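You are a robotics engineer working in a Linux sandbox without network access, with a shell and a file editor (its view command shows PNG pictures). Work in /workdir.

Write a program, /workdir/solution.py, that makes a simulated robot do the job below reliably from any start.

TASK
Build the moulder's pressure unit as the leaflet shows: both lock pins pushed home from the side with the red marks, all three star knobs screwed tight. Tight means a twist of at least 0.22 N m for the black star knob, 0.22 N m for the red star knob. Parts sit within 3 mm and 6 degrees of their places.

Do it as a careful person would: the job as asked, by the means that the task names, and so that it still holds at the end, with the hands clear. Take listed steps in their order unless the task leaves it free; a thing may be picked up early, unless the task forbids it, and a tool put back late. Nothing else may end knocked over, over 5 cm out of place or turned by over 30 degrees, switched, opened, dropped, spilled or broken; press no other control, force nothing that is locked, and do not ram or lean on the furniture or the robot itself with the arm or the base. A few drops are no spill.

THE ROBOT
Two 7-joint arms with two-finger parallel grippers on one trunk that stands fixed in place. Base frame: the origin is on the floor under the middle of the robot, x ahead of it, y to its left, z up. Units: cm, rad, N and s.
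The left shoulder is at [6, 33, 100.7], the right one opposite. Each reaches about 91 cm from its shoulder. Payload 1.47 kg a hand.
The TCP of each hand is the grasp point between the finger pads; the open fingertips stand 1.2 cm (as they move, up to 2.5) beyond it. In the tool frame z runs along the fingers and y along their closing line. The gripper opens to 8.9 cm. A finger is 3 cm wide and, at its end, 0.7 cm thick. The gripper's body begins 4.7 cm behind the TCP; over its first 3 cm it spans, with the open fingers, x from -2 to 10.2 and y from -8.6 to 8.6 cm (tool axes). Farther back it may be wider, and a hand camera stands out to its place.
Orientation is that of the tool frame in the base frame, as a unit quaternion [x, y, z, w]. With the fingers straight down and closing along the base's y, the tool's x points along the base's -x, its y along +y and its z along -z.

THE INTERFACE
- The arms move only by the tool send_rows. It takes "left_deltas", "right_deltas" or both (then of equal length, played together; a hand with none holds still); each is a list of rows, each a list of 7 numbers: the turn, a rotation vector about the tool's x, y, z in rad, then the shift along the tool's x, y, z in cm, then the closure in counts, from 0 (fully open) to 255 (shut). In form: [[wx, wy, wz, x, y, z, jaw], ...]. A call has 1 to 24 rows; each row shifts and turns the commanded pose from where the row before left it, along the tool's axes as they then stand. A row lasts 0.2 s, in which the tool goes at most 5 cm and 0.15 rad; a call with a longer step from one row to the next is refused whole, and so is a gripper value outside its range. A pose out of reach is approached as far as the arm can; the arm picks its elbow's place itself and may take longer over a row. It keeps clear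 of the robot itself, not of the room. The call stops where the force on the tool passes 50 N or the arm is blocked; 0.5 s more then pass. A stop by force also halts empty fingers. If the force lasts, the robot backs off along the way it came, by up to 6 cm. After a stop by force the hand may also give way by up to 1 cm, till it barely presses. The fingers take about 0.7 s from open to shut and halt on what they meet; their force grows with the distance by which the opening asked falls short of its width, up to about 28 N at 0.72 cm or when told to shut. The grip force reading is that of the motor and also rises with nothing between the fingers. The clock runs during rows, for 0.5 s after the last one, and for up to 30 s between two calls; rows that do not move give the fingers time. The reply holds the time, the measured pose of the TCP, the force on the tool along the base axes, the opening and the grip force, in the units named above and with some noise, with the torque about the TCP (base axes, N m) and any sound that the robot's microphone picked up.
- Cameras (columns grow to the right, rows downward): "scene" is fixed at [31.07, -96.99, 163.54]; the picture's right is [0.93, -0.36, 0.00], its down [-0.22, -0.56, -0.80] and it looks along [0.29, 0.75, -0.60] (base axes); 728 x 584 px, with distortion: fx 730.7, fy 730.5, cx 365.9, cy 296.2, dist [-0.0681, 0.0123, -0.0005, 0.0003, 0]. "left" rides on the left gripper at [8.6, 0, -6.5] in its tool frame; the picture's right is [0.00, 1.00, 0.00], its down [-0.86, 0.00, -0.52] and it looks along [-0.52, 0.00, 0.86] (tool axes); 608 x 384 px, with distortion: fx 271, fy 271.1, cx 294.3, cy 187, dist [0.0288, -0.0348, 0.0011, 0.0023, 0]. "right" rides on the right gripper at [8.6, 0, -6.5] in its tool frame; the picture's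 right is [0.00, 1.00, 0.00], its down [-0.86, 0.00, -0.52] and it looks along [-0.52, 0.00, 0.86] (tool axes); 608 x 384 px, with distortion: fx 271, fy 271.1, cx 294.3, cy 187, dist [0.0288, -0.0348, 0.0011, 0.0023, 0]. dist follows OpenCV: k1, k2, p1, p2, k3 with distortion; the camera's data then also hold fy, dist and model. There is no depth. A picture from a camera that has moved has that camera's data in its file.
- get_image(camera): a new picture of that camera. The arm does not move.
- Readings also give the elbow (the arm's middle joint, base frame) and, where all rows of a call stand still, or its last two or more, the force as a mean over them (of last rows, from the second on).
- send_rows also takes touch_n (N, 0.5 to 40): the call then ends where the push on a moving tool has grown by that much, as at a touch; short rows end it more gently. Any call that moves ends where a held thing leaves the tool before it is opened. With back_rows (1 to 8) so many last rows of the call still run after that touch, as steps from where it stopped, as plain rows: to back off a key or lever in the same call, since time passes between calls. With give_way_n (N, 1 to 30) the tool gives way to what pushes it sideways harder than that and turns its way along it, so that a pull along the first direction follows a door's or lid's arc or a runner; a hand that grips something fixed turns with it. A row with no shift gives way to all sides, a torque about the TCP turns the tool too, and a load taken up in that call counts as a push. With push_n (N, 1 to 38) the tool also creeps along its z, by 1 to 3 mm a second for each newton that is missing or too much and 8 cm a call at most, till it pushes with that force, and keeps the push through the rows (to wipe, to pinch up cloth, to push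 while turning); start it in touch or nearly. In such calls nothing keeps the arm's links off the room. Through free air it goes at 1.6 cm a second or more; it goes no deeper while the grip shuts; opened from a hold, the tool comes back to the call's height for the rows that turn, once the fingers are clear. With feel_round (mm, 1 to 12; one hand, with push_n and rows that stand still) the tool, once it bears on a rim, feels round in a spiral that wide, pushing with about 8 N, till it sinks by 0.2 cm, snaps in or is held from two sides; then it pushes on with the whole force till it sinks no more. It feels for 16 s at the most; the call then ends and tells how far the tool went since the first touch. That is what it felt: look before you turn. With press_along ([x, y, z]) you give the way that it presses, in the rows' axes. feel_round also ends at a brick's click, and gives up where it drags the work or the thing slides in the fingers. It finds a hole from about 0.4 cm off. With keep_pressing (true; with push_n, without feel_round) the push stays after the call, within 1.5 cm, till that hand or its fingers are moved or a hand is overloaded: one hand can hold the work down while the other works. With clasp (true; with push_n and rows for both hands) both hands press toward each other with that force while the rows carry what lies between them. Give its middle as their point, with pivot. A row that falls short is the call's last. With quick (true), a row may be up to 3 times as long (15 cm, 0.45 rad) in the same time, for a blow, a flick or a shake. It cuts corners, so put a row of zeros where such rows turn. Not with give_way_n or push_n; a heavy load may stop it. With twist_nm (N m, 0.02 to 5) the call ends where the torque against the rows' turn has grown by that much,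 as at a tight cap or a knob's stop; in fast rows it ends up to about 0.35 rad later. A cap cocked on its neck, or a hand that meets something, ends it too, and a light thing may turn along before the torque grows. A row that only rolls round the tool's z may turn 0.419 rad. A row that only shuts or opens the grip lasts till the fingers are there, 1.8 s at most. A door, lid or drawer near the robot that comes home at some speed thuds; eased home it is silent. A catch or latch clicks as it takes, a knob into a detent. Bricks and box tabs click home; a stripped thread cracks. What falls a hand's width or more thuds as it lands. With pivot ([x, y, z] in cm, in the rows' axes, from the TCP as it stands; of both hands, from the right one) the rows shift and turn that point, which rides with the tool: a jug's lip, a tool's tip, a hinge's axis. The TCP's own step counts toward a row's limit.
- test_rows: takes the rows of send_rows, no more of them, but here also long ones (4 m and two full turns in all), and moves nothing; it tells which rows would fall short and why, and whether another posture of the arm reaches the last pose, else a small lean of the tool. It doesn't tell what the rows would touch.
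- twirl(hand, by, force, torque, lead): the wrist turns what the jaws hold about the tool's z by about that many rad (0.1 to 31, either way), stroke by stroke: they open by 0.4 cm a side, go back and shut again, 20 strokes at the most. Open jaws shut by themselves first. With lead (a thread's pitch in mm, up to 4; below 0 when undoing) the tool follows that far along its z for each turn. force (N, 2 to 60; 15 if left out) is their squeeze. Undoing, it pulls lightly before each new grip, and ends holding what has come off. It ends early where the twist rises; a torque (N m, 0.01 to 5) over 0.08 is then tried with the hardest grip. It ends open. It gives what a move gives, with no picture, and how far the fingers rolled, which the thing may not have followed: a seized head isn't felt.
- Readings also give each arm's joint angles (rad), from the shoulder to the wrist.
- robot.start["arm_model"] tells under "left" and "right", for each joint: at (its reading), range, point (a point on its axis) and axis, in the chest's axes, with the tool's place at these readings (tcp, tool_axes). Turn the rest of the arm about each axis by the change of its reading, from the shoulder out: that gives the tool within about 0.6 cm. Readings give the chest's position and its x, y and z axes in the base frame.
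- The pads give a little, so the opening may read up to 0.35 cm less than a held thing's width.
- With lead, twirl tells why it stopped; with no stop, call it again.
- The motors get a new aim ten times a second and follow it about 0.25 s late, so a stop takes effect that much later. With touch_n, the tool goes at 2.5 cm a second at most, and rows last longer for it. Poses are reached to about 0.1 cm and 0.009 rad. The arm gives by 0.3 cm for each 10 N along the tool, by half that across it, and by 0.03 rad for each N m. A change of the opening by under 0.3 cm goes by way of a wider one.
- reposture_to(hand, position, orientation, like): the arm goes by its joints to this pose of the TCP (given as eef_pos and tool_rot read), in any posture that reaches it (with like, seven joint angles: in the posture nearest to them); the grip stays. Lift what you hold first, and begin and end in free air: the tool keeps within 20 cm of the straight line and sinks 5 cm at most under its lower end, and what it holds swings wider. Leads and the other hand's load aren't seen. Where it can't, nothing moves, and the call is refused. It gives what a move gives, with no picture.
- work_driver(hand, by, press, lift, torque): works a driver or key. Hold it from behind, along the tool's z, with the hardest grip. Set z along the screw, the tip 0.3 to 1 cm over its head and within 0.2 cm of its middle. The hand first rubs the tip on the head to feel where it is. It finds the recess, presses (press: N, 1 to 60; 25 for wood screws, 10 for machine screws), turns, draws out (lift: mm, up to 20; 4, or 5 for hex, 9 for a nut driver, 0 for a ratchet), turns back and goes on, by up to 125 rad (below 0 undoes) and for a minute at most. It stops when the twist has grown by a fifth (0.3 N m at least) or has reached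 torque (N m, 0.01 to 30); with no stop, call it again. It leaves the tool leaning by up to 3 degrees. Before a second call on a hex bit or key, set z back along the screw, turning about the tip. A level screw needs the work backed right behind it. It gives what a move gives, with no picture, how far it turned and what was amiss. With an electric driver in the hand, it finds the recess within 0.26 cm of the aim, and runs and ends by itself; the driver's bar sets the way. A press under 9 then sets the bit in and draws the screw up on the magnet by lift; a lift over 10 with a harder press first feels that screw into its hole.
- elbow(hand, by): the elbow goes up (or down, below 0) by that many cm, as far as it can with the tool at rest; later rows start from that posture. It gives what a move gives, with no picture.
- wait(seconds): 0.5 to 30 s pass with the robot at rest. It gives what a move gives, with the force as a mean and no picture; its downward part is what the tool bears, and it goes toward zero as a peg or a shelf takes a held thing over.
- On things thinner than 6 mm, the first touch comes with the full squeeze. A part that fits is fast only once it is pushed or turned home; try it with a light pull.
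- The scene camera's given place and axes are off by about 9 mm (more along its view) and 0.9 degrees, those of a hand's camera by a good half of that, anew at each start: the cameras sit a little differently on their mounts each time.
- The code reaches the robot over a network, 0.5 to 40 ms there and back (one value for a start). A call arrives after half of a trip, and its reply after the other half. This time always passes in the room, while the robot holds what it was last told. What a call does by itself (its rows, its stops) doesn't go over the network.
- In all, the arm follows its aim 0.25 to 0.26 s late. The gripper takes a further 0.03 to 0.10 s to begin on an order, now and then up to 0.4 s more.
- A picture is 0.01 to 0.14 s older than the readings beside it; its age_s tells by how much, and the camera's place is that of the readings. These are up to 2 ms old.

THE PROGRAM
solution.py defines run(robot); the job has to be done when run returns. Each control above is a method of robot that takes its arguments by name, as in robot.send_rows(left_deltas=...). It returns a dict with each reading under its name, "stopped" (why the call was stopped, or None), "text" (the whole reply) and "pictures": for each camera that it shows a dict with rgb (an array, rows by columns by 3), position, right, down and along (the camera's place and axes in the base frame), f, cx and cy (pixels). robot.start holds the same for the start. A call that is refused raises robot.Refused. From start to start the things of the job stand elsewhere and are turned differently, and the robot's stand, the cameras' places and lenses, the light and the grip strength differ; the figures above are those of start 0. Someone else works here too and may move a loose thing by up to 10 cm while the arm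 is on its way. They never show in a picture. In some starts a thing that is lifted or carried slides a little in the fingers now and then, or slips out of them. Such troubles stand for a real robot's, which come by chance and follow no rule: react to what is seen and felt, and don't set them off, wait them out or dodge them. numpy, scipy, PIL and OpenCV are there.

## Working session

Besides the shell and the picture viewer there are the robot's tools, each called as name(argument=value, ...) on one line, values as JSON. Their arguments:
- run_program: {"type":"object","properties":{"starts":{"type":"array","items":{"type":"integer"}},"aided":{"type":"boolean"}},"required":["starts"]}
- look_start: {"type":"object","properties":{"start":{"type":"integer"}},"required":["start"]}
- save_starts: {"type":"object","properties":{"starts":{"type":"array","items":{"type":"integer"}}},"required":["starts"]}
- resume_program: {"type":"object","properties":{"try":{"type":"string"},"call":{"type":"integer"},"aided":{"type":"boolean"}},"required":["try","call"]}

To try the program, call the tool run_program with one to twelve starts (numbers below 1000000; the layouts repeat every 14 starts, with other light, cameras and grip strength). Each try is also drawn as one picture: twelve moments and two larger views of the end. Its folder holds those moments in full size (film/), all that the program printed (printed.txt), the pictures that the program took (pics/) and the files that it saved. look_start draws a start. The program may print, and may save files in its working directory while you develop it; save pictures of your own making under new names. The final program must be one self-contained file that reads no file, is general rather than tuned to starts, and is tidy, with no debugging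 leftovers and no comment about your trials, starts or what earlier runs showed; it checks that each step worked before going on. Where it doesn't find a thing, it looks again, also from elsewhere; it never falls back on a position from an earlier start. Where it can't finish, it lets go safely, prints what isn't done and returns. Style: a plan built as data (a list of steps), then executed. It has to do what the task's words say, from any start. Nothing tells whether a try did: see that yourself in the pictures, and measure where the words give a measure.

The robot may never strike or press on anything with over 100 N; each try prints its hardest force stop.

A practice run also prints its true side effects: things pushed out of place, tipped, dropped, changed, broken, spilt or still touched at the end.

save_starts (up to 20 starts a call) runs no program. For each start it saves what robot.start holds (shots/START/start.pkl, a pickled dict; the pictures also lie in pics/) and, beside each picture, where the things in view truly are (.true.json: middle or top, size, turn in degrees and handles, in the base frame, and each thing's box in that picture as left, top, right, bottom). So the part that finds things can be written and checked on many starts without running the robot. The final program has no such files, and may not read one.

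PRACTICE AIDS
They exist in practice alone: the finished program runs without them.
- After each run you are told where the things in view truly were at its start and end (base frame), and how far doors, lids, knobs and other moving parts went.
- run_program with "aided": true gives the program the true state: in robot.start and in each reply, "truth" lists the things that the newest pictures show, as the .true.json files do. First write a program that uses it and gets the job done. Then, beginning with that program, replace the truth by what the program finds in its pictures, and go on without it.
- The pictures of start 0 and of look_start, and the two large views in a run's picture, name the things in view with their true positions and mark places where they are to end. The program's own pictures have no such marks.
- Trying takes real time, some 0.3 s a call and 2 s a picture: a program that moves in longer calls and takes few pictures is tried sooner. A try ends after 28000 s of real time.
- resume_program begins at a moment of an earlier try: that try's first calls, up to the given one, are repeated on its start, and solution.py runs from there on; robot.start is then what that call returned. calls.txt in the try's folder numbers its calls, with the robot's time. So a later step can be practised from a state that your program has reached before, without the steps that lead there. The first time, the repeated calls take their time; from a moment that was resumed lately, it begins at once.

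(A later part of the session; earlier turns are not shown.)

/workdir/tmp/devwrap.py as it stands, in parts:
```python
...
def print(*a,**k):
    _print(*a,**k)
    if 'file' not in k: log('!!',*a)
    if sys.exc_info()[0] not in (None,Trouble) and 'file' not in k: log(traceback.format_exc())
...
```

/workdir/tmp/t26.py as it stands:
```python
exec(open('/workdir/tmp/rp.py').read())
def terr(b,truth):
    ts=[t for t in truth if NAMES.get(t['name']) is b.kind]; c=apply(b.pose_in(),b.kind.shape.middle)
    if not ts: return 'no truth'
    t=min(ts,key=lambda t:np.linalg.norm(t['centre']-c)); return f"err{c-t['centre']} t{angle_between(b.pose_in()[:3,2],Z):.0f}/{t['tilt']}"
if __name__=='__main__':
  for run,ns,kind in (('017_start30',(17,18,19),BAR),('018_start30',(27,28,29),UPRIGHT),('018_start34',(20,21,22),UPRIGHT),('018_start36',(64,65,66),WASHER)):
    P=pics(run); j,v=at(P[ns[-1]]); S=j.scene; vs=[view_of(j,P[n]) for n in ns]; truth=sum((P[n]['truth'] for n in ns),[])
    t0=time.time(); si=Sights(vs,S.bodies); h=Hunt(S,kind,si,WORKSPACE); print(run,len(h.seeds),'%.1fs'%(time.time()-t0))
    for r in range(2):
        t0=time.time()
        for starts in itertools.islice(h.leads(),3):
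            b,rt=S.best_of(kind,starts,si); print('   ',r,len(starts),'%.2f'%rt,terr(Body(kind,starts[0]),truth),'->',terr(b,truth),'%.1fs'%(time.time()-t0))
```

View /workdir/tmp/a.png

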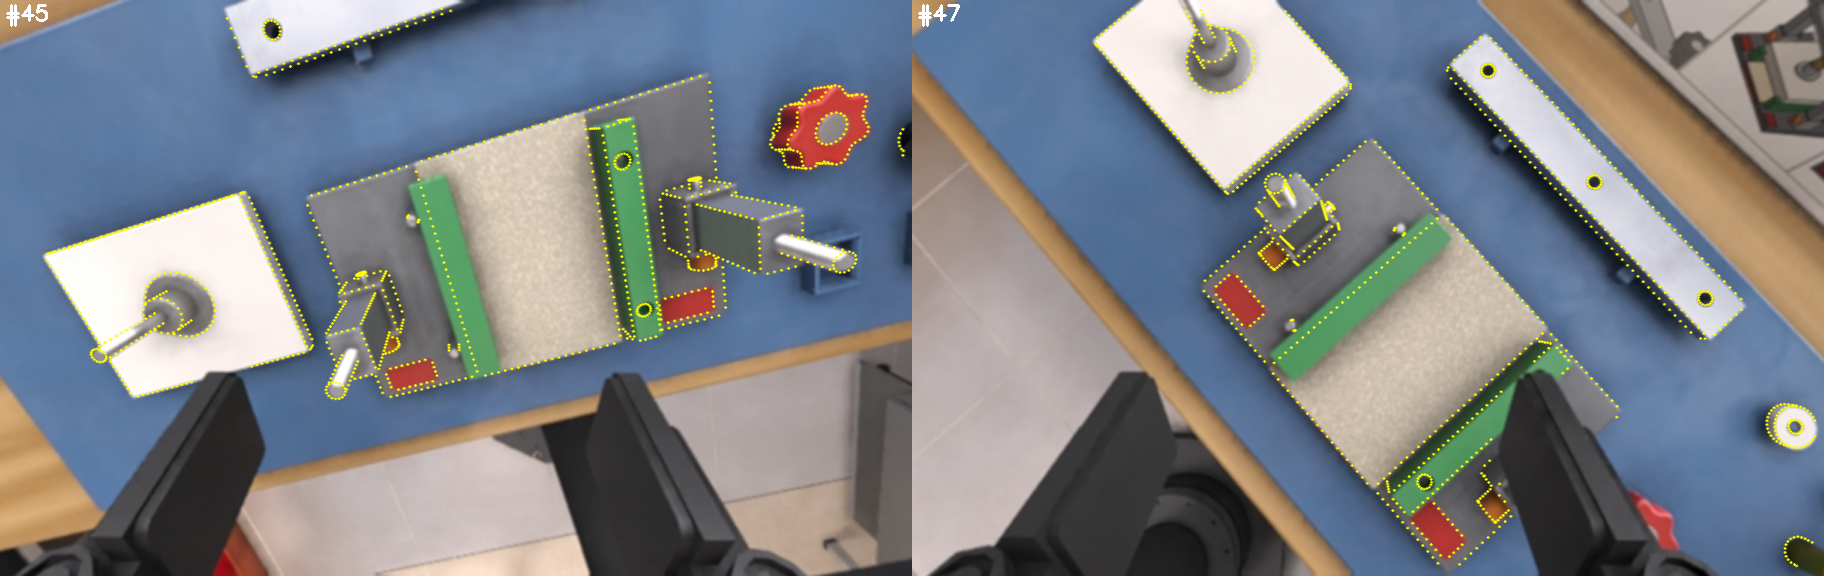

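```bash
cd /workdir
for s in 22 32 39 40 41 48; do echo "--- $s"; grep -n -E '!!|SOUND|stop:|replan|pushed|tighten|press_in False' runs/019_start$s/log.txt | cut -c1-170; done
```

```text
--- 22
40:[128 219s] !! push in lock pin 1: the lock pin cannot be lined up as it is held
64:[179 304s]   pushed, felt out 0.00 left (-5,-0 h-149)
90:[224 384s]   pushed, felt out 0.00 right (30,13 h39)
109:[253 429s]   press_in False off [ 0.11 -0.04  2.79] F [-0.6 -0.3  0.4] M [ 0.    0.03 -0.02]
119:[273 457s]   replan 3.41
132:[297 493s]   press_in False off [0.06 0.01 2.76] F [0.2 0.5 0.3] M [0.03 0.03 0.  ]
137:[307 506s]   press_in False off [-0.07 -0.18  2.75] F [ 0.9 -0.8 -0.6] M [-0.04  0.02 -0.03]
142:[317 519s]   press_in False off [-0.01 -0.    2.85] F [-0.2  0.1  0.2] M [-0.01  0.02  0.02]
229:[479 766s]   press_in False off [0.05 0.01 1.95] F [-0.7 -0.2 -0.5] M [0.01 0.   0.01]
237:[534 859s]    stop: stopped in row 6 (right hand): the torque grew by the amount asked; the commanded pose is now the measured one
240:[552 878s]   tighten True [-0.01  0.07  0.13  0.14  0.23  0.25  0.32]
256:[579 918s]   press_in False off [-0.03  0.18  1.85] F [ 0.7  0.6 -0.3] M [-0.03 -0.03  0.  ]
264:[635 1013s]    stop: stopped in row 6 (left hand): the torque grew by the amount asked; the commanded pose is now the measured one
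267:[657 1039s]   tighten True [0.01 0.05 0.08 0.16 0.32 0.29 0.28 0.14 0.57]
273:[668 1089s]    stop: stopped in row 7 (right hand): the arm was blocked; the commanded pose is now the measured one
275:[668 1089s] !! screw on the red star knob: the fingers met something by the red star knob
300:[768 1282s]    stop: stopped in row 6 (left hand): the torque grew by the amount asked; the commanded pose is now the measured one
303:[780 1295s]   tighten True [0.   0.2  0.25 0.34]
--- 32
13:[75 138s] !! stand upright 1: the left hand met something on its way
18:[86 152s]   press_in False off [-0.07 -0.05  3.86] F [-0.2  0.5 -1. ] M [-0.02  0.01  0.05]
23:[96 164s]   press_in False off [-0.07 -0.01  3.91] F [ 1.   0.  -1.1] M [ 0.05 -0.15  0.03]
29:[111 182s]   press_in False off [0.1  0.12 3.94] F [ 0.2  0.4 -1.5] M [-0.01  0.01 -0.01]
35:[122 200s]   press_in False off [0.04 0.12 3.94] F [ 0.  -0.3 -0.8] M [-0.06  0.05  0.01]
40:[131 210s]   press_in False off [ 0.3  -0.04  4.06] F [0.  0.3 3.2] M [ 0.1   0.06 -0.01]
44:[140 221s]   press_in False off [-0.09 -0.11  3.96] F [-0.2  0.5 -1.6] M [ 0.    0.01 -0.02]
49:[150 234s]   press_in False off [-0.04 -0.05  3.74] F [ 1.5  1.1 -0.5] M [ 0.08 -0.19 -0.01]
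53:[159 244s]   press_in False off [-0.24  0.17  3.86] F [ 0.1 -0.5 -0.4] M [ 0.    0.   -0.01]
58:[168 255s]   press_in False off [0.08 0.25 3.91] F [-1.   0.1 -1.3] M [-0.03  0.04  0.  ]
64:[179 271s]   press_in False off [0.09 0.23 3.83] F [-0.5 -0.5 -1.4] M [-0.01 -0.01 -0.02]
78:[210 314s]   replan 4.47
113:[282 432s]   pushed, felt out 0.00 left (-5,-0 h-142)
142:[334 520s]   pushed, felt out 0.00 right (-5,-0 h134)
166:[376 584s]    stop: stopped (left hand): the held thing left the tool; the commanded pose is now the measured one
167:[376 584s] !! put on side guide 2: the left arm did not get through: stopped (left hand): the held thing left the tool; the commanded pose is now the measured one
168:[377 585s] !! The side guide has left the fingers.
219:[488 777s]    stop: stopped in row 2 (left hand): the held thing left the tool; the commanded pose is now the measured one
220:[488 777s] !! put on the bridge bar: the left hand was stopped: stopped in row 2 (left hand): the held thing left the tool; the commanded pose is now the measured one
221:[489 779s] !! The bridge bar has left the fingers.
282:[650 1025s]    stop: stopped in row 6 (right hand): the torque grew by the amount asked; the commanded pose is now the measured one
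285:[672 1049s]   tighten True [0.04 0.18 0.22 0.26 0.23 0.19 0.35 0.36 0.44]
305:[745 1177s]    stop: stopped in row 5 (left hand): the torque grew by the amount asked; the commanded pose is now the measured one
308:[773 1206s]   tighten True [-0.02  0.09  0.11  0.14  0.18  0.19  0.18  0.27  0.29  0.27  0.29  0.33]
328:[846 1330s]    stop: stopped in row 7 (left hand): the torque grew by the amount asked; the commanded pose is now the measured one
331:[862 1348s]   tighten True [0.01 0.11 0.21 0.32 0.19 0.35]
--- 39
51:[145 246s]   pushed, felt out 0.00 right (-5,-0 h47)
75:[187 321s]   pushed, felt out 0.00 left (-10,-0 h107)
155:[332 554s] !! put on washer 1: the fingers missed the washer
201:[471 779s]    stop: stopped in row 3 (left hand): the torque grew by the amount asked; the commanded pose is now the measured one
204:[505 813s]   tighten True [-0.01  0.1   0.16  0.18  0.23  0.2   0.31  0.26  0.28  0.31  0.28  0.25  0.25  0.3   0.37]
219:[532 860s]   press_in False off [0.18 0.09 1.74] F [-0.2  0.2 -0.3] M [ 0.02 -0.03  0.  ]
227:[588 955s]    stop: stopped in row 6 (left hand): the torque grew by the amount asked; the commanded pose is now the measured one
230:[610 978s]   tighten True [0.04 0.22 0.27 0.24 0.28 0.22 0.26 0.1  0.52]
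250:[684 1108s]    stop: stopped in row 6 (left hand): the torque grew by the amount asked; the commanded pose is now the measured one
253:[702 1128s]   tighten True [0.02 0.06 0.14 0.17 0.22 0.34 0.36]
--- 40
29:[104 178s]   press_in False off [0.05 0.14 3.91] F [ 0.2 -1.  -1.7] M [-0.01  0.02 -0.01]
34:[114 191s]   press_in False off [ 0.15 -0.    3.78] F [ 0.3  0.4 -1.2] M [ 0.   -0.01  0.01]
38:[124 204s]   press_in False off [ 0.16 -0.11  3.94] F [-0.5 -0.1 -1.5] M [-0.01  0.    0.02]
65:[182 298s]   pushed, felt out 0.00 left (30,-13 h-55)
88:[223 367s]   pushed, felt out 0.00 right (30,13 h40)
206:[439 717s]   press_in False off [-0.05  0.17  1.96] F [ 0.4  0.  -0.1] M [ 0.   -0.01 -0.01]
213:[494 813s]    stop: stopped in row 3 (right hand): the torque grew by the amount asked; the commanded pose is now the measured one
216:[514 836s]   tighten True [0.03 0.12 0.14 0.2  0.28 0.24 0.33 0.36]
237:[588 960s]    stop: stopped in row 6 (left hand): the torque grew by the amount asked; the commanded pose is now the measured one
240:[598 971s]   tighten True [-0.01  0.18  0.32]
260:[671 1098s]    stop: stopped in row 6 (left hand): the torque grew by the amount asked; the commanded pose is now the measured one
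263:[687 1118s]   tighten True [-0.02  0.07  0.12  0.21  0.13  0.34]
272:[702 1152s]   pushed, felt out 0.00 right (-10,-0 h149)
--- 41
48:[140 242s]   pushed, felt out 0.00 left (-5,-0 h-145)
71:[179 312s]   pushed, felt out 0.03 right (-10,-0 h139)
190:[432 726s]    stop: stopped in row 6 (right hand): the torque grew by the amount asked; the commanded pose is now the measured one
193:[450 746s]   tighten True [-0.04  0.14  0.18  0.14  0.27  0.28  0.39]
214:[524 869s]    stop: stopped in row 6 (left hand): the torque grew by the amount asked; the commanded pose is now the measured one
217:[540 888s]   tighten True [-0.01  0.15  0.18  0.2   0.28  0.38]
236:[613 1014s]    stop: stopped in row 6 (left hand): the torque grew by the amount asked; the commanded pose is now the measured one
239:[641 1045s]   tighten True [0.03 0.08 0.12 0.14 0.33 0.25 0.28 0.33 0.26 0.27 0.13 0.44]
248:[658 1082s]   pushed, felt out 0.00 left (-10,-0 h-145)
--- 48
51:[139 242s]   pushed, felt out 0.00 right (-5,-0 h136)
74:[180 314s]   pushed, felt out 0.00 left (30,13 h82)
193:[436 735s]    stop: stopped in row 6 (left hand): the torque grew by the amount asked; the commanded pose is now the measured one
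196:[452 751s]   tighten True [-0.01  0.19  0.22  0.26  0.2   0.4 ]
215:[524 876s]    stop: stopped in row 5 (left hand): the torque grew by the amount asked; the commanded pose is now the measured one
218:[540 893s]   tighten True [0.   0.12 0.12 0.09 0.26 0.33]
239:[614 1020s]    stop: stopped in row 6 (left hand): the torque grew by the amount asked; the commanded pose is now the measured one
242:[630 1037s]   tighten True [-0.02  0.06  0.09  0.28  0.15  0.36]
```

```bash
cd /workdir && sed -n '3,45p' runs/019_start32/log.txt | grep -v swing | cut -c1-150; echo ...; sed -n '60,100p' runs/019_start32/log.txt | grep -v swing| cut -c1-150; echo ---40; sed -n '18,45p' runs/019_start40/log.txt | grep -v swing| cut -c1-150
```

```text
[52 73s] == 2 stand upright 1 real 299
[52 73s]  pick upright left 0.0 at [ 59.43 -16.02  75.  ] (20,0 h-47) (20,0 h-55)
[58 113s]   search upright #16 0.88 (array([ 59.46, -16.12,  75.01]), 'err[ 0.   -0.04  0.06] t1/0 y0.7')
[61 118s]    shut 2.6 before [-0.05 -0.03 -0.03] after [ 0.01 -0.29  0.07 -0.04 -0.02 -0.06] F [-0.9  0.   1.1]
[61 118s]   picked 2.6
[71 132s]   unit #18 0.90 moved [-0.28  0.03  0.02 -0.01] err[ 0.18 -0.02  0.  ] t0/0 y0.0
[71 132s]   held #18 0.66 d[-0.3 -0.   0.5] r[-0.3 -0.9 -0.1] err[-0.03  0.03  1.48] t1/0 y-0.5 open 2.6
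[75 138s]    touch 6 short [-0.01 -0.17  0.22] F [-0.7 -0.2 -0.1]
[75 138s] !! stand upright 1: the left hand met something on its way
[82 146s]   unit #21 0.90 moved [ 0.23 -0.01 -0.    0.01] err[ 0.18 -0.02  0.02] t0/0 y0.2
[82 146s]   held #21 0.69 d[-0.03 -0.   -0.04] r[-0.   0.2  0. ] err[0.01 0.14 1.41] t0/0 y-0.0 open 2.6
[84 149s]    touch 4 short [ 0.04 -0.02  3.52] F [-0.1  0.2 -0.5]
[85 151s]    touch 8 short [-0.06  0.01  0.58] F [-1.1  0.2  0.1]
[86 152s]   press_in False off [-0.07 -0.05  3.86] F [-0.2  0.5 -1. ] M [-0.02  0.01  0.05]
[92 158s]   unit #23 0.93 moved [-0.07  0.   -0.01  0.01] err[ 0.16 -0.02  0.03] t0/0 y-0.8
[92 158s]   held #23 0.65 d[-0.02  0.01 -0.01] r[-0.1 -0.1  0. ] err[0.01 0.12 1.42] t0/1 y0.1 open 2.6
[94 161s]    touch 4 short [0.07 0.04 3.49] F [-0.5  0.1 -0.4]
[95 163s]    touch 8 short [-0.06  0.07  0.52] F [-1.1  0.4  1.6]
[96 164s]   press_in False off [-0.07 -0.01  3.91] F [ 1.   0.  -1.1] M [ 0.05 -0.15  0.03]
[102 170s]   unit #25 0.92 moved [ 0.    0.01  0.01 -0.  ] err[ 0.17 -0.03  0.03] t0/0 y-0.8
[102 170s]   held #25 0.69 d[-0.12 -0.    0.31] r[ 0.1 -0.5  0. ] err[0.05 0.13 1.11] t1/1 y0.2 open 2.6
[108 177s]   unit #27 0.93 moved [-0.06 -0.01  0.02  0.01] err[ 0.19 -0.03  0.03] t0/0 y-0.9
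[108 177s]   held #27 0.69 d[ 0.02 -0.    0.03] r[-0.1 -0.3 -0. ] err[0.01 0.11 1.09] t0/1 y0.1 open 2.6
[109 179s]    touch 4 short [0.01 0.03 0.36] F [-0.7 -0.2 -1.3]
[111 182s]   press_in False off [0.1  0.12 3.94] F [ 0.2  0.4 -1.5] M [-0.01  0.01 -0.01]
[117 188s]   unit #29 0.91 moved [ 0.1  -0.02 -0.03  0.01] err[ 0.17 -0.    0.04] t0/0 y-0.8
[117 188s]   held #29 0.67 d[-0.05  0.   -0.03] r[ 0.2 -0.4  0.1] err[-0.04  0.07  1.5 ] t0/1 y0.2 open 2.6
[119 195s]    touch 4 short [ 0.02 -0.    1.82] F [-1.1  0.5  0.2]
[120 197s]    touch 8 short [-0.01  0.01  0.6 ] F [-0.7  1.4  0.8]
[121 198s]    touch 10 short [0.   0.   1.82] F [-1.2  0.3  0.8]
[122 200s]   press_in False off [0.04 0.12 3.94] F [ 0.  -0.3 -0.8] M [-0.06  0.05  0.01]
[128 206s]   unit #31 0.92 moved [-0.03  0.03 -0.01  0.  ] err[ 0.16 -0.03  0.05] t0/0 y-0.8
[128 206s]   held #31 0.70 d[ 0.06 -0.    0.08] r[-0.1 -0.1 -0. ] err[-0.05  0.1   1.45] t0/1 y0.2 open 2.6
[129 208s]    touch 4 short [ 0.21 -0.01  0.85] F [0.4 0.5 0.2]
[130 210s]    touch 8 short [0.08 0.01 0.6 ] F [0.1 0.4 0. ]
[131 210s]   press_in False off [ 0.3  -0.04  4.06] F [0.  0.3 3.2] M [ 0.1   0.06 -0.01]
[137 217s]   unit #33 0.92 moved [-0.03  0.01  0.04 -0.  ] err[ 0.19 -0.04  0.05] t0/0 y-0.9
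[137 217s]   held #33 0.72 d[-0.   -0.    0.02] r[-0.  -0.2  0. ] err[0.01 0.03 1.35] t1/1 y-0.3 open 2.6
[138 218s]    touch 4 short [-0.22 -0.07  0.58] F [ 0.8  0.1 -1.2]
[140 221s]   press_in False off [-0.09 -0.11  3.96] F [-0.2  0.5 -1.6] M [ 0.    0.01 -0.02]
[146 227s]   unit #35 0.88 moved [ 0.22  0.02 -0.04  0.02] err[ 0.15 -0.06  0.07] t0/0 y-0.6
...
[174 262s]   held #41 0.74 d[0.01 0.   0.01] r[-0.2 -0.  -0. ] err[-0.02  0.12  1.12] t0/1 y-0.2 open 2.6
[176 266s]    touch 4 short [0.01 0.03 1.5 ] F [-0.1 -0.9  1.2]
[177 268s]    touch 8 short [ 0.02 -0.03  0.6 ] F [ 0.4 -0.3  0.3]
[178 269s]    touch 10 short [-0.02 -0.01  1.52] F [-1.5 -1.   1.3]
[179 271s]   press_in False off [0.09 0.23 3.83] F [-0.5 -0.5 -1.4] M [-0.01 -0.01 -0.02]
[185 278s]   unit #43 0.90 moved [-0.01  0.03 -0.01 -0.  ] err[ 0.2  -0.06  0.02] t0/0 y-1.0
[185 278s]   held #43 0.72 d[-0.16  0.    0.6 ] r[-0.3  1.7  0.1] err[0.03 0.16 0.49] t2/3 y-0.1 open 2.6
[191 285s]   unit #45 0.91 moved [ 0.25 -0.03 -0.04  0.01] err[ 0.16 -0.03  0.04] t0/0 y-0.8
[191 285s]   held #45 0.86 d[-0.23  0.01  0.62] r[ 0.1  0.  -0. ] err[-0.06  0.04 -0.15] t0/1 y-0.2 open 2.6
[197 292s]   unit #47 0.92 moved [ 0.05 -0.01  0.02  0.  ] err[ 0.18 -0.02  0.04] t0/0 y-0.7
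[197 292s]   held #47 0.85 d[-0.01  0.    0.01] r[-0.  0. -0.] err[ 0.05  0.12 -0.12] t0/1 y-0.6 open 2.6
[199 296s]    touch 4 short [0.1  0.09 1.46] F [1.  2.2 0.6]
[201 300s]   press_in True off [ 0.14  0.08 -0.18] F [1.2 1.3 3.3] M [ 0.02 -0.08 -0.03]
[205 304s]   unit #48 0.83 moved [-0.11  0.03 -0.02  0.02] err[ 0.16 -0.05  0.06] t0/0 y-0.8
[205 304s]   placed #48 0.79 d[-0.02 -0.07  0.  ] r[-0.8 -0.  -0.2] err[-0.05 -0.03  0.12] t1/0 y-0.0
[205 304s] == 3 stand upright 2 real 820
[205 304s]  pick upright left 0.2 at [59.53 -9.47 74.99] (10,0 h-51) (10,0 h-72)
[210 314s]   search upright #49 0.76 (array([59.52, -9.64, 75.31]), 'err[ 0.02 -0.06  0.1 ] t14/15 y0.5')
[210 314s]   replan 4.47
[210 314s]  pick upright right 0.5 at [59.52 -9.64 75.31] (16,-0 h66) (30,0 h47)
[217 328s]   search upright #50 0.85 (array([59.51, -9.42, 75.35]), 'err[0.03 0.13 0.15] t14/15 y0.2')
[220 333s]    shut 2.61 before [-0.09 -0.06  0.03] after [-0.16  0.27  0.14 -0.08 -0.07 -0.01] F [ 0.9 -0.1  0.4]
[220 333s]   picked 2.61
[230 346s]   unit #52 0.91 moved [ 0.09  0.02 -0.02 -0.02] err[ 0.12 -0.03  0.04] t0/0 y-0.5
[230 346s]   held #52 0.82 d[-0.28  0.02  0.15] r[ 0.1 -1.9  0.1] err[-0.01 -0.01 -0.15] t2/1 y0.1 open 2.61
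[236 352s]   unit #54 0.88 moved [ 0.14  0.03  0.02 -0.  ] err[ 0.14 -0.06  0.03] t0/0 y-0.4
[236 352s]   held #54 0.75 d[-0. -0.  0.] r[ 0.  -0.   0.1] err[ 0.05 -0.02 -0.2 ] t0/1 y0.3 open 2.61
[238 358s]    touch 4 short [-0.01  0.02  0.2 ] F [-0.4 -0.6  0.6]
[238 358s]   press_in True off [-0.01  0.02 -0.2 ] F [-0.4 -0.6  0.6] M [-0.09 -0.02  0.05]
[242 361s]   unit #55 0.78 moved [-0.17 -0.04 -0.04 -0.01] err[ 0.1  -0.02  0.02] t0/0 y-0.5
[242 361s]   placed #55 0.71 d[-0.2   0.01  0.35] r[0.3 1.1 0.5] err[0.01 0.18 0.42] t1/0 y1.0
[246 366s]   unit #56 0.88 moved [ 0.19 -0.01  0.03  0.04] err[ 0.13 -0.01  0.07] t0/0 y-0.3
[246 366s]   placed #56 0.82 d[-0.03 -0.07 -0.  ] r[0.1 0.1 0.3] err[-0.08  0.02  0.12] t0/0 y0.9
[246 366s] == 4 push in lock pin 1 real 920
[246 366s]  pick lock pin right 1.5 at [ 58.27 -27.08  76.32] (10,-0 h-6) (10,-15 h-30)
[251 381s]   search lock pin #57 0.89 (array([ 58.24, -27.1 ,  76.28]), 'err[-0.01  0.04 -0.01] t90/90')
[254 386s]    shut 1.42 before [-0.06  0.1   0.05] after [ 0.16  0.19  0.02 -0.05 -0.06  0.05] F [0.7 2.8 0.9]
[254 386s]   picked 1.42
---40
[85 151s]   search upright #20 0.84 (array([59.47, -9.54, 74.92]), 'err[-0.01 -0.05 -0.03] t0/0 y0.1')
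[88 157s]    shut 1.81 before [ 0.18 -0.04 -0.04] after [ 0.04 -0.29  0.23  0.14 -0.04  0.09] F [-0.3  0.5 -0.4]
[88 157s]   picked 1.81
[100 172s]   unit #22 0.94 moved [ 0.09  0.02 -0.05 -0.01] err[ 0.13 -0.04 -0.01] t0/0 y0.0
[100 172s]   held #22 0.80 d[-0.02  0.05 -0.02] r[-0.1 -0.1  0. ] err[ 0.   -0.01 -0.14] t0/1 y0.0 open 1.81
[102 176s]    touch 4 short [-0.02 -0.05  2.84] F [-0.6  0.2 -0.5]
[103 177s]    touch 8 short [-0.02  0.01  0.58] F [-1.   1.3 -0.4]
[104 178s]   press_in False off [0.05 0.14 3.91] F [ 0.2 -1.  -1.7] M [-0.01  0.02 -0.01]
[110 185s]   unit #24 0.93 moved [-0.06  0.02  0.    0.  ] err[ 0.13 -0.06 -0.  ] t0/0 y-0.0
[110 185s]   held #24 0.75 d[ 0. -0. -0.] r[ 0. -0.  0.] err[-0.06 -0.09 -0.08] t0/1 y-0.1 open 1.81
[112 188s]    touch 4 short [-0.02  0.06  2.87] F [-0.2 -0.3 -0.6]
[113 190s]    touch 8 short [0.04 0.01 0.62] F [-0.8  0.8  0.7]
[114 191s]   press_in False off [ 0.15 -0.    3.78] F [ 0.3  0.4 -1.2] M [ 0.   -0.01  0.01]
[120 198s]   unit #26 0.94 moved [-0.02 -0.01 -0.01  0.01] err[ 0.12 -0.06  0.01] t0/0 y-0.0
[120 198s]   held #26 0.78 d[ 0.  0. -0.] r[-0.1 -0.   0. ] err[ 0.   -0.07 -0.06] t0/1 y-0.1 open 1.81
[122 201s]    touch 4 short [ 0.17 -0.01  3.  ] F [0.4 0.9 0.2]
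[124 204s]   press_in False off [ 0.16 -0.11  3.94] F [-0.5 -0.1 -1.5] M [-0.01  0.    0.02]
[130 210s]   unit #28 0.93 moved [0.04 0.   0.04 0.01] err[ 0.15 -0.06  0.02] t0/0 y-0.0
[130 210s]   held #28 0.82 d[ 0. -0. -0.] r[ 0.1 -0.  -0. ] err[ 0.02 -0.06 -0.11] t0/1 y-0.1 open 1.81
[132 218s]    touch 4 short [0.01 0.02 0.3 ] F [ 0.3 -0.4 -0.2]
[132 218s]   press_in True off [ 0.01  0.02 -0.1 ] F [ 0.3 -0.4 -0.2] M [-0.01 -0.01  0.01]
[136 222s]   unit #29 0.87 moved [-0.01  0.01 -0.01 -0.01] err[ 0.14 -0.07  0.  ] t0/0 y-0.0
[136 222s]   placed #29 0.69 d[-0.05 -0.09 -0.04] r[ 0.2 -0.4  0. ] err[-0.07 -0.02  0.02] t0/0 y0.0
[136 222s] == 4 push in lock pin 1 real 567
```

```bash
cd /workdir && sed -n '30,50p;100,150p;268,300p' runs/019_start22/log.txt | grep -v swing | cut -c1-150
```

```text
[107 185s] == 4 push in lock pin 1 real 487
[107 185s]  pick lock pin right 1.5 at [ 57.77 -22.59  76.31] (10,0 h-12) (10,15 h-31)
[114 199s]   search lock pin #24 0.90 (array([ 57.76, -22.57,  76.33]), 'err[0.01 0.01 0.01] t91/90')
[117 204s]    shut 1.41 before [0.06 0.02 0.06] after [ 0.16 -0.42 -0.17  0.05  0.    0.07] F [-0.7  0.4 -0.3]
[117 204s]   picked 1.41
[128 219s]   unit #26 0.87 moved [-0.25 -0.03 -0.19  0.02] err[ 0.15  0.08 -0.01] t0/0 y0.3
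[128 219s]   held #26 0.79 d[ 0.17 -0.02 -0.12] r[-0.  6.  0.] err[0.14 0.16 0.24] t84/92 open 1.35
[128 219s] !! push in lock pin 1: the lock pin cannot be lined up as it is held
[138 233s]   held #28 0.78 d[ 0.01  0.   -0.  ] r[ 0.  0. -0.] err[0.22 0.02 0.29] t96/80 open 1.35
[140 236s]    touch 4 short [0.09 0.03 0.58] F [0.4 0.  0.5]
[140 236s]   press_in True off [0.09 0.03 0.18] F [0.4 0.  0.5] M [-0.01 -0.03 -0.01]
[142 238s]  pick lock pin right 1.5 at [ 57.72 -27.59  76.32] (30,-0 h-7) (30,0 h-31)
[148 250s]   search lock pin #29 0.93 (array([ 57.34, -27.6 ,  76.34]), 'err[-0.01  0.01  0.01] t90/90')
[148 250s]   search gap sleeve #29 0.71 (array([ 65.93, -22.63,  75.01]), 'err[0.03 0.06 0.05] t0/0')
[151 257s]    shut 1.39 before [-0.13  0.03  0.02] after [ 0.07 -0.07  0.08 -0.14  0.03  0.04] F [-0.9  0.   0.7]
[249 424s]   unit #45 0.86 moved [ 0.04 -0.06  0.01 -0.04] err[ 0.14  0.06 -0.06] t0/0 y0.3
[249 424s]   held #45 0.71 d[-0.07  0.03 -0.03] r[0.  0.4 0.1] err[-0.04 -0.04 -0.06] t1/1 y0.4 open 1.6
[251 427s]    touch 4 short [-0.01 -0.    1.8 ] F [-1.   0.5 -0.7]
[252 428s]    touch 8 short [ 0.05 -0.06  0.56] F [-3.1  0.7  2.1]
[253 429s]   press_in False off [ 0.11 -0.04  2.79] F [-0.6 -0.3  0.4] M [ 0.    0.03 -0.02]
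[259 436s]   unit #47 0.86 moved [ 0.   -0.01 -0.01  0.01] err[ 0.13  0.06 -0.04] t0/0 y0.3
[259 436s]   held #47 0.74 d[-0.   -0.    0.01] r[ 0.   0.1 -0. ] err[-0.03 -0.03 -0.03] t0/0 y0.5 open 1.6
[261 439s]    touch 4 short [0.07 0.03 1.79] F [-0.9 -0.6 -0.1]
[263 442s]   press_in True off [ 0.02 -0.01  0.01] F [-3.5 -0.4  6.2] M [ 0.01  0.16 -0.08]
[267 447s]   unit #48 0.87 moved [-0.02 -0.01 -0.   -0.01] err[ 0.13  0.07 -0.06] t0/0 y0.3
[267 447s]   placed #48 0.84 d[0.02 0.1  0.06] r[-0.8  0.1  0. ] err[ 0.05  0.   -0.01] t1/0 y0.3
[267 447s] == 7 put on side guide 2 real 904
[267 447s]  pick side guide left 0.9 at [73.45 46.57 75.04] (20,-1 h53) (20,0 h17)
[273 457s]   search side guide #49 0.76 (array([60.57, 51.79, 74.59]), 'err[-0.02  0.01 -0.13] t7/6 y-0.4')
[273 457s]   replan 3.41
[273 457s]  pick side guide left 0.9 at [60.57 51.79 74.59] (14,3 h42) (20,0 h17)
[278 466s]   search side guide #50 0.86 (array([60.8 , 51.67, 74.7 ]), 'err[ 0.13 -0.06 -0.02] t10/6 y-0.0')
[281 472s]    shut 1.59 before [ 0.02 -0.05  0.07] after [ 0.13  0.21  0.18 -0.04 -0.08  0.13] F [-0.1  0.6  0.4]
[281 472s]   picked 1.59
[293 487s]   unit #52 0.87 moved [ 0.07  0.1  -0.01  0.05] err[ 0.12 -0.03 -0.01] t0/0 y0.4
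[293 487s]   held #52 0.70 d[ 0.02  0.02 -0.  ] r[0.  0.  0.1] err[-0.02 -0.04 -0.05] t0/0 y0.3 open 1.59
[295 490s]    touch 4 short [0.06 0.   1.75] F [-0.2  0.3  0. ]
[296 492s]    touch 8 short [-0.04  0.04  0.52] F [-0.3  0.4 -0.6]
[297 493s]   press_in False off [0.06 0.01 2.76] F [0.2 0.5 0.3] M [0.03 0.03 0.  ]
[303 500s]   unit #54 0.87 moved [ 0.01 -0.01 -0.01 -0.03] err[ 0.11 -0.02 -0.04] t0/0 y0.4
[303 500s]   held #54 0.70 d[-0.    0.    0.01] r[ 0.  -0.   0.1] err[-0.04 -0.01 -0.06] t0/0 y0.3 open 1.59
[305 503s]    touch 4 short [-0.09 -0.12  1.95] F [ 0.2 -0.5  0.1]
[306 505s]    touch 8 short [ 0.06 -0.02  0.54] F [ 0.6  0.4 -0.1]
[307 506s]   press_in False off [-0.07 -0.18  2.75] F [ 0.9 -0.8 -0.6] M [-0.04  0.02 -0.03]
[313 512s]   unit #56 0.87 moved [-0.04  0.01 -0.01 -0.03] err[ 0.1  -0.03 -0.07] t0/0 y0.3
[313 512s]   held #56 0.70 d[-0.   -0.   -0.01] r[ 0.1  0.  -0. ] err[-0.08 -0.02 -0.11] t0/0 y0.3 open 1.59
[315 515s]    touch 4 short [ 0.04 -0.05  1.94] F [-0.7  0.1 -0.3]
[316 518s]    touch 8 short [-0.18  0.09  0.36] F [-0.5  0.4  0. ]
[317 519s]   press_in False off [-0.01 -0.    2.85] F [-0.2  0.1  0.2] M [-0.01  0.02  0.02]
[323 525s]   unit #58 0.86 moved [ 0.02 -0.02  0.01  0.04] err[ 0.11 -0.   -0.03] t0/0 y0.4
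[323 525s]   held #58 0.70 d[ 0.   -0.   -0.01] r[ 0.1  0.1 -0. ] err[-0.04 -0.01 -0.06] t0/0 y0.3 open 1.59
[325 532s]    touch 4 short [0.06 0.01 0.4 ] F [1.4 1.1 0.4]
[325 532s]   press_in True off [0.06 0.01 0.  ] F [1.4 1.1 0.4] M [ 0.03 -0.06  0.02]
[329 536s]   unit #59 0.83 moved [ 0.01 -0.    0.02 -0.01] err[ 0.13 -0.   -0.04] t0/0 y0.4
[329 536s]   placed #59 0.86 d[-0.02 -0.02  0.11] r[ 0.   1.1 -0.1] err[ 0.08 -0.04  0.06] t1/0 y0.3
[329 536s] == 8 lay in the pressure plate real 1058
[329 536s]  pick pressure plate left 0.4 at [74.73 30.58 75.02] (10,0 h-28) (10,0 h7)
[660 1042s]   unit #95 0.76 moved [ 0.01 -0.    0.01  0.01] err[ 0.07  0.01 -0.06] t0/0 y0.3
[660 1042s]   placed #95 0.84 d[ 0.    0.03 -0.03] r[-0.5  0.9  0. ] err[ 0.06 -0.08 -0.02] t1/0
[660 1042s] == 15 screw on the red star knob real 1948
[660 1042s]  pick red star knob right 4.7 at [ 81.16 -36.3   76.74] (70,0 h6) (-20,0 h82)
[666 1083s]   search red star knob #96 0.59 (array([ 81.17, -36.28,  76.62]), 'err[ 0.15  0.02 -0.05] t180/180')
[668 1089s]    stop: stopped in row 7 (right hand): the arm was blocked; the commanded pose is now the measured one
[668 1089s]    touch 6 short [-0.35 -0.1   0.24] F [-0.6  0.   0. ]
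[668 1089s] !! screw on the red star knob: the fingers met something by the red star knob
[671 1093s]  pick red star knob right 4.6 at [ 81.17 -36.28  76.62] (70,0 h9) (-20,0 h82)
[675 1126s]   search red star knob #97 0.62 (array([ 81.26, -36.23,  76.52]), 'err[ 0.24  0.06 -0.16] t179/180')
[678 1131s]    shut 2.01 before [0.28 0.06 0.01] after [ 0.16  0.27 -0.01  0.41  0.02  0.04] F [-0.4  0.6  0.1]
[678 1131s]   picked 2.01
[688 1146s]   held #99 0.52 d[0.13 0.01 0.19] r[-0.   0.5 -0. ] err[-0.02 -0.24 -0.13] t91/90 open 1.98
[694 1153s]   held #101 0.51 d[ 0.   -0.01  0.  ] r[0.  0.1 0. ] err[-0.01 -0.23 -0.15] t90/90 open 1.98
[696 1156s]   press_in True off [ 0.03  0.01 -0.07] F [0.5 1.3 2.5] M [-0.02  0.   -0.01]
[698 1159s]  pick red star knob right 3.7 at [ 69.04 -25.13  77.08] (-20,-6 h-95) (70,0 h-22)
[704 1170s]   search red star knob #102 0.75 (array([ 68.62, -24.99,  77.11]), 'err[-0.1  -0.07 -0.07] t90/90')
[707 1176s]    shut 4.27 before [ 0.04  0.05 -0.03] after [ 0.36  0.12  0.11  0.04  0.06 -0.03] F [ 0.8 -0.3 -0.2]
[707 1176s]   picked 4.27
[719 1191s]   unit #104 0.69 moved [0.14 0.21 0.01 0.03] err[ 0.05  0.07 -0.01] t0/0 y0.3
[719 1191s]   held #104 0.73 d[0.01 0.01 0.01] r[ 0.1 -0.5  0.4] err[0.05 0.02 0.03] t1/2 open 4.21
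[721 1195s]    touch 4 short [0.02 0.04 0.44] F [0.5 0.1 0.6]
[721 1195s]   press_in True off [0.02 0.04 0.04] F [0.5 0.1 0.6] M [-0.03 -0.01  0.01]
[725 1199s]   unit #105 0.71 moved [-0.1  -0.   -0.02  0.01] err[0.03 0.07 0.  ] t0/0 y0.2
[725 1199s]   placed #105 0.83 d[-0.04  0.04  0.01] r[-0.2 -0.2  0. ] err[0.04 0.04 0.03] t0/0
[729 1211s]   unit #106 0.78 moved [ 0.09  0.02  0.02 -0.05] err[ 0.04  0.04 -0.05] t0/0 y0.3
[768 1282s]    stop: stopped in row 6 (left hand): the torque grew by the amount asked; the commanded pose is now the measured one
```

```bash
cd /workdir && cat tmp/dev.py tmp/t32.py tmp/t25.py tmp/t11.py | cut -c1-260; cat src/b_shape.py | sed -n '1,135p' | grep -n "def \|class " ; python -c "import mujoco" ; python -c "import pybullet"; python -c "import numba"
```

```text
import pickle,sys,glob,time,os
os.environ.setdefault('OMP_NUM_THREADS','1')
for f in sorted(glob.glob('/workdir/src/*.py')): exec(compile(open(f).read(),f,'exec'))
np.set_printoptions(precision=2,suppress=True,linewidth=170)
RUNS={int(r.split('start')[1])%14:r for r in sorted(glob.glob('/workdir/runs/01[34]_start*'))}
START0=pickle.load(open('/workdir/shots/0/start.pkl','rb'))
class FakeRobot:
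    start=START0
    class Refused(Exception): pass
def arms():
    link=Link(FakeRobot()); return link,{s:Arm(link,s) for s in('left','right')}
def load(run,link=None,A=None):
    if A is None: link,A=arms()
    P=pickle.load(open(run+'/pics.pkl','rb')); V=[]
    for p in P:
        if p['cam'] not in A: V.append(None); continue
        link.readings[p['cam']+'_opening']=p['open'+p['cam']]
        link.readings[p['cam']+'_eef_pos']=np.array(p['position'])-np.column_stack([p['right'],p['down'],p['along']])@CAMERA[:3,:3].T@CAMERA[:3,3]
        v=View(p,A[p['cam']]); v.tag=p['tag']; v.p=p; V.append(v)
    truth={}
    for p in P:
        for t in p.get('truth') or []: truth[t['name'],tuple(np.round(t['centre']))]=t
    return A,V,list(truth.values())
def draw(v,seen,bodies=(),s=2):
    im=cv2.resize(v.p['rgb'][...,::-1],None,fx=s,fy=s,interpolation=cv2.INTER_CUBIC)
    for b in seen:
        for u in v.edges(b,bodies)[1]: cv2.circle(im,tuple(np.round(((u+.5)*s-.5)*16).astype(int)),14,(0,255,255),-1,cv2.LINE_AA,4)
    return im
def sheet(ims,cols=3,out='/workdir/tmp/a.png'):
    ims=list(ims)
    while len(ims)%cols: ims.append(ims[0]*0)
    cv2.imwrite(out,np.vstack([np.hstack(ims[i:i+cols]) for i in range(0,len(ims),cols)]))
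NAMES={'moulder bed':BED,'side guide':GUIDE,'bridge upright':UPRIGHT,'lock pin':PIN,'nylon washer':WASHER,'pressure plate':PLATE,'gap sleeve':SLEEVE,'bridge bar':BAR,'black star knob':BLACK_KNOB,'red star knob':RED_KNOB,'blue parts board':BOARD}
def against(body,truth):
    T=body.pose_in(); P=apply(T,body.kind.skin); c=apply(T,body.kind.shape.middle)
    ts=[t for t in truth if NAMES.get(t['name']) is body.kind]
    if not ts: return np.full(3,9.),0,0,0
    t=min(ts,key=lambda t:np.linalg.norm(t['centre']-c)); e=c-t['centre']
    tilt=angle_between(T[:3,2],Z); yaw=(yaw_of(T)-t['yaw']+90)%180-90
    if body.kind in(PIN,SLEEVE,WASHER,BLACK_KNOB,RED_KNOB): yaw=0
    return e,tilt,t['tilt'],yaw
exec(open('/workdir/tmp/t26.py').read().split("if __name__")[0])
import re
for run in sys.argv[1:]:
    P=pics(run); L=open(f'/workdir/runs/{run}/log.txt').read().splitlines(); t0=time.time(); n=0
    for b in L:
        if '== ' in b: st=PLAN[int(b.split('== ')[1].split()[0])]
        m=re.search(r'placed #(\d+) ([\d.]+)',b)
        if m:
            seat=st.arguments[0]; p=P[int(m[1])]; j,v=at(p); S=j.scene
            if seat not in j.seated: continue
            part=j.seated[seat]; e=part.local; S.track_unit(v); part.local=e
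            r=S.track_placed(v,part,seat); n+=1
            er=against(part,p['truth'])[0]
            if np.abs(er).max()>0.2 or abs(r-float(m[2]))>0.05: print('  ',run,seat.kind.name,m[1],'old',m[2],'new %.2f'%r,terr(part,p['truth']),re.search(r'err\[.*?\]',b)[0] if 'err' in b else '',seat.standing_out(part.local))
    print(run,n,'%.0fs'%(time.time()-t0),flush=True)
exec(open('/workdir/tmp/t11.py').read().split('def cdesc')[0])
def cd(c): return f"{c.arm.side[0]}{c.cost:.1f}{desc(c.part.pose_in()@c.grip,c.arm)}"
for L in eval(sys.argv[1]):
    A,S=scene_of(L); P=Planner(S); AR=list(A.values()); o=f"L{L} "; t0=time.time()
    for st in PLAN[1:16]:
        seat=st.arguments[0]
        for k in range(4):
            leg=P.next_leg(AR,S.loose(seat.kind),seat); c=leg.carry
            if leg.stop is seat: break
            o+=f"[{'drag' if leg.stop is None else 'via'} {seat.kind.name[-4:]} {leg.cost:.1f} {cd(c)} {(c.goal-c.part.local@c.grip)[:2,3].round()}] "
            c.part.local=moved(c.goal@inverse(c.grip),-.3*Z) if leg.stop is None else S.board.local@leg.stop.home
        if st is PLAN[1]: continue
        o+=(seat.kind.name.split()[-1][:3]+':'+cd(c)+' ')*int(c.cost>2.2 or seat.kind is BAR)
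        c.part.parent=S.one(seat.host); c.part.local=seat.home
        if seat.kind is PIN and not P.push(AR,c.part,seat): o+='push NONE '
    for st in PLAN[16:]:
        seat=st.arguments[0]; p=[b for b in S.bodies if b.local is seat.home][0]
        if not P.push(AR,p,seat): o+='late push NONE '
    print(o,'%.0fs'%(time.time()-t0),flush=True)
exec(open('/workdir/tmp/dev.py').read())
KINDS={k.name:k for k in (*PARTS,BED)}
def scene_of(L):
    link,A=arms(); S=Scene(); b,bs,m=pickle.load(open(f'/workdir/tmp/scene{L}.pkl','rb'))
    S.board=Body(BOARD,b); S.bodies=[Body(KINDS[n],T) for n,T in bs]; return A,S
def desc(T,arm): return "(%.0f,%.0f h%.0f)"%(*np.degrees(np.arcsin(T[2,:2])),(yaw_of(T@turn(Z,90))+90-arm.bearing(T[:3,3])+180)%360-180)
def cdesc(c): 
    x=''
    if c.part.kind is BAR:
        g=np.argmin([min(np.abs(a@p-c.grip).max() for a in BAR.alike) for p in c.grips.poses]); x=str(list(itertools.product((0,-2,2,-4,4),range(-21,22,3),range(-50,51,10),(1.4,1.0,0.8,0.6,0.45)))[g])
    return f"{c.arm.side[0]}{c.cost:.1f}{desc(c.part.pose_in()@c.grip,c.arm)}{desc(c.goal,c.arm)}{x}"
SE=[Seat(UPRIGHT,BED,shift(x,0,BED_TOP),2.7) for x in(10,-10)]+[Seat(PIN,BED,shift(x,-SOCKET_FACE-PIN_HEAD,PIN_HEIGHT)@turn(X,-90),4.17,1.7,Y) for x in(10,-10)]
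SE+=[Seat(GUIDE,BED,shift(x,0,BED_TOP),1.5) for x in(DOWEL_X,-DOWEL_X)]+[Seat(PLATE,BED,shift(z=PLATE_HEIGHT),0.6),Seat(SLEEVE,PLATE,shift(z=BOSS_TOP),4.85),Seat(BAR,BED,shift(z=8.8),3.0)]
SE+=[Seat(WASHER,BAR,shift(x,0,1),2.0,0.5) for x in(10,-10)]+[Seat(BLACK_KNOB,BAR,shift(x,0,2.25),0.75) for x in(10,-10)]+[Seat(RED_KNOB,BAR,shift(z=1.75),0.75)]
if __name__=='__main__':
  for L in eval(sys.argv[1]):
    A,S=scene_of(L); P=Planner(S); AR=list(A.values()); o=f"L{L} "; t0=time.time(); pins=[]
    for seat in SE:
        for k in range(4):
            st=P.next_leg(AR,S.loose(seat.kind),seat); cs=[st[1]] if st and st[0] is seat else []
            if cs or not st: break
            c=st[1]; p=c.part; o+=f"[via {cdesc(c)} "; p.local=c.goal@inverse(c.grip); o+=f"w{c.grips.width} {p.local[:2,3].round()} T{angle_between(p.local[:3,2],Z):.0f}]"
        if not cs: o+=f"\n   {seat.kind.name} NONE\n"; p.parent=S.one(seat.host); p.local=seat.home; continue
        c=min(cs,key=lambda c:c.cost); o+=(seat.kind.name.split()[-1][:3]+':'+cdesc(c)+' ')*int(c.cost>1.7 or seat.kind is BAR)
        c.part.parent=S.one(seat.host); c.part.local=seat.home
        if seat.kind is PIN:
            pins.append((c.part,seat)); c=P.push(AR,c.part,seat); o+='' if c else 'push NONE '
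    for p,seat in pins:
        c=P.push(AR,p,seat); o+='' if c else 'push NONE '
    print(o,'%.0fs'%(time.time()-t0),flush=True)
5:class Shape:
8:    def __init__(self, spacing=0.4):
17:    def count(self, length):
20:    def paint(self, colour):
24:    def solid(self, size, z0, z1, at=(0, 0), is_round=False):
33:    def edge(self, points, ways, trust):
40:    def line(self, a, b, trust=1.0):
45:    def outline(self, size, z, at=(0, 0), trust=1.0):
51:    def ring(self, diameter, z, at=(0, 0), trust=1.0, lobes=0, depth=0.0):
54:        def point(a):
61:    def box(self, size, z0, z1, at=(0, 0), trust=(0.5, 1.0, 1.0)):
70:    def cylinder(self, diameter, z0, z1, at=(0, 0), trust=(0.5, 1.0, 1.0)):
77:    def edges_from(self, eye):
93:    def entry(self, eye, targets, grow=0.0):
110:    def hides(self, eye, targets, grow=0.0):
113:    def distance(self, points):
125:    def skin(self, spacing):Traceback (most recent call last):
  File "<string>", line 1, in <module>
    import pybullet
ModuleNotFoundError: No module named 'pybullet'
Traceback (most recent call last):
  File "<string>", line 1, in <module>
    import numba
ModuleNotFoundError: No module named 'numba'
```

```bash
cd /workdir && python -c "import mujoco; print(mujoco.__version__)"; sed -n '5,36p;110,135p' src/b_shape.py; cat src/a_geom.py | grep -n "^def \|^[A-Z]" ; grep -n "def terr" -A8 tmp/t26.py
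```

```text
3.10.0
class Shape:
    """A rigid thing made of boxes and upright cylinders, with the edges that a picture shows of it."""

    def __init__(self, spacing=0.4):
        self.spacing = spacing
        self.centres, self.halves = np.zeros((0, 3)), np.zeros((0, 3))
        self.round = np.zeros(0, bool)
        self.colours, self.brush = [], None
        self.edge_points, self.edge_ways = np.zeros((0, 3)), np.zeros((0, 3))
        self.edge_trust = np.zeros(0)
        self.barrels = []

    def count(self, length):
        return max(2, int(length / self.spacing + 0.513))

    def paint(self, colour):
        self.brush = colour
        return self

    def solid(self, size, z0, z1, at=(0, 0), is_round=False):
        self.centres = np.vstack([self.centres, [*at, (z0 + z1) / 2]])
        self.halves = np.vstack([self.halves, [size[0] / 2, size[1] / 2, (z1 - z0) / 2]])
        self.round = np.append(self.round, is_round)
        self.colours.append(self.brush)
        self.low, self.high = (self.centres - self.halves).min(0), (self.centres + self.halves).max(0)
        self.middle, self.radius = (self.low + self.high) / 2, np.linalg.norm(self.high - self.low) / 2
        return self

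    def edge(self, points, ways, trust):
        if trust:
            self.edge_points = np.vstack([self.edge_points, points])
            self.edge_ways = np.vstack([self.edge_ways, np.broadcast_to(unit(ways), points.shape)])
    def hides(self, eye, targets, grow=0.0):
        return (self.entry(eye, targets, grow) < 1).any(0)

    def distance(self, points):
        """Signed distance of points (..., 3) from the shape."""
        nearest = np.full(points.shape[:-1], np.inf)
        for centre, half, is_round in zip(self.centres, self.halves, self.round):
            d = np.abs(points - centre)
            if is_round:
                d = np.stack([np.hypot(d[..., 0], d[..., 1]) - half[0], d[..., 2] - half[2]], -1)
            else:
                d = d - half
            nearest = np.minimum(nearest, np.sqrt((np.maximum(d, 0) ** 2).sum(-1)) + np.minimum(d.max(-1), 0))
        return nearest

    def skin(self, spacing):
        """Points all over the shape's surface."""
        found = []
        for centre, half, is_round in zip(self.centres, self.halves, self.round):
            grid = np.stack(np.meshgrid(*[np.linspace(-1, 1, int(2 * h / spacing) + 2) for h in half]), -1).reshape(-1, 3)
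            grid = grid[np.abs(grid).max(1) == 1]
            if is_round:
                grid[:, :2] = unit(grid[:, :2]) * np.abs(grid[:, :2]).max(1, keepdims=True)
            found.append(centre + grid * half)
        found = np.vstack(found)
        return found[self.distance(found) > -0.02]
15:X, Y, Z = np.eye(3)
16:FIRST = operator.itemgetter(0)
19:def unit(v):
24:def pose(position=(0, 0, 0), rotation=None):
32:def shift(x=0.0, y=0.0, z=0.0):
36:def rotation(vector):
40:def turn(axis, degrees):
44:def rotation_vector(R):
48:def inverse(T):
56:def apply(T, points):
60:def apply_each(poses, points):
64:def moved(T, offset):
68:def nudge(step):
73:def step_of(T):
77:def frame(position, z, y):
84:def angle_between(a, b):
88:def heading(degrees):
92:def yaw_of(T):
96:def gap(A, B):
102:def blend(A, B, share):
107:def skew(v):
2:def terr(b,truth):
3-    ts=[t for t in truth if NAMES.get(t['name']) is b.kind]; c=apply(b.pose_in(),b.kind.shape.middle)
4-    if not ts: return 'no truth'
5-    t=min(ts,key=lambda t:np.linalg.norm(t['centre']-c)); return f"err{c-t['centre']} t{angle_between(b.pose_in()[:3,2],Z):.0f}/{t['tilt']}"
6-if __name__=='__main__':
7-  for run,ns,kind in (('017_start30',(17,18,19),BAR),('018_start30',(27,28,29),UPRIGHT),('018_start34',(20,21,22),UPRIGHT),('018_start36',(64,65,66),WASHER)):
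8-    P=pics(run); j,v=at(P[ns[-1]]); S=j.scene; vs=[view_of(j,P[n]) for n in ns]; truth=sum((P[n]['truth'] for n in ns),[])
9-    t0=time.time(); si=Sights(vs,S.bodies); h=Hunt(S,kind,si,WORKSPACE); print(run,len(h.seeds),'%.1fs'%(time.time()-t0))
10-    for r in range(2):
```

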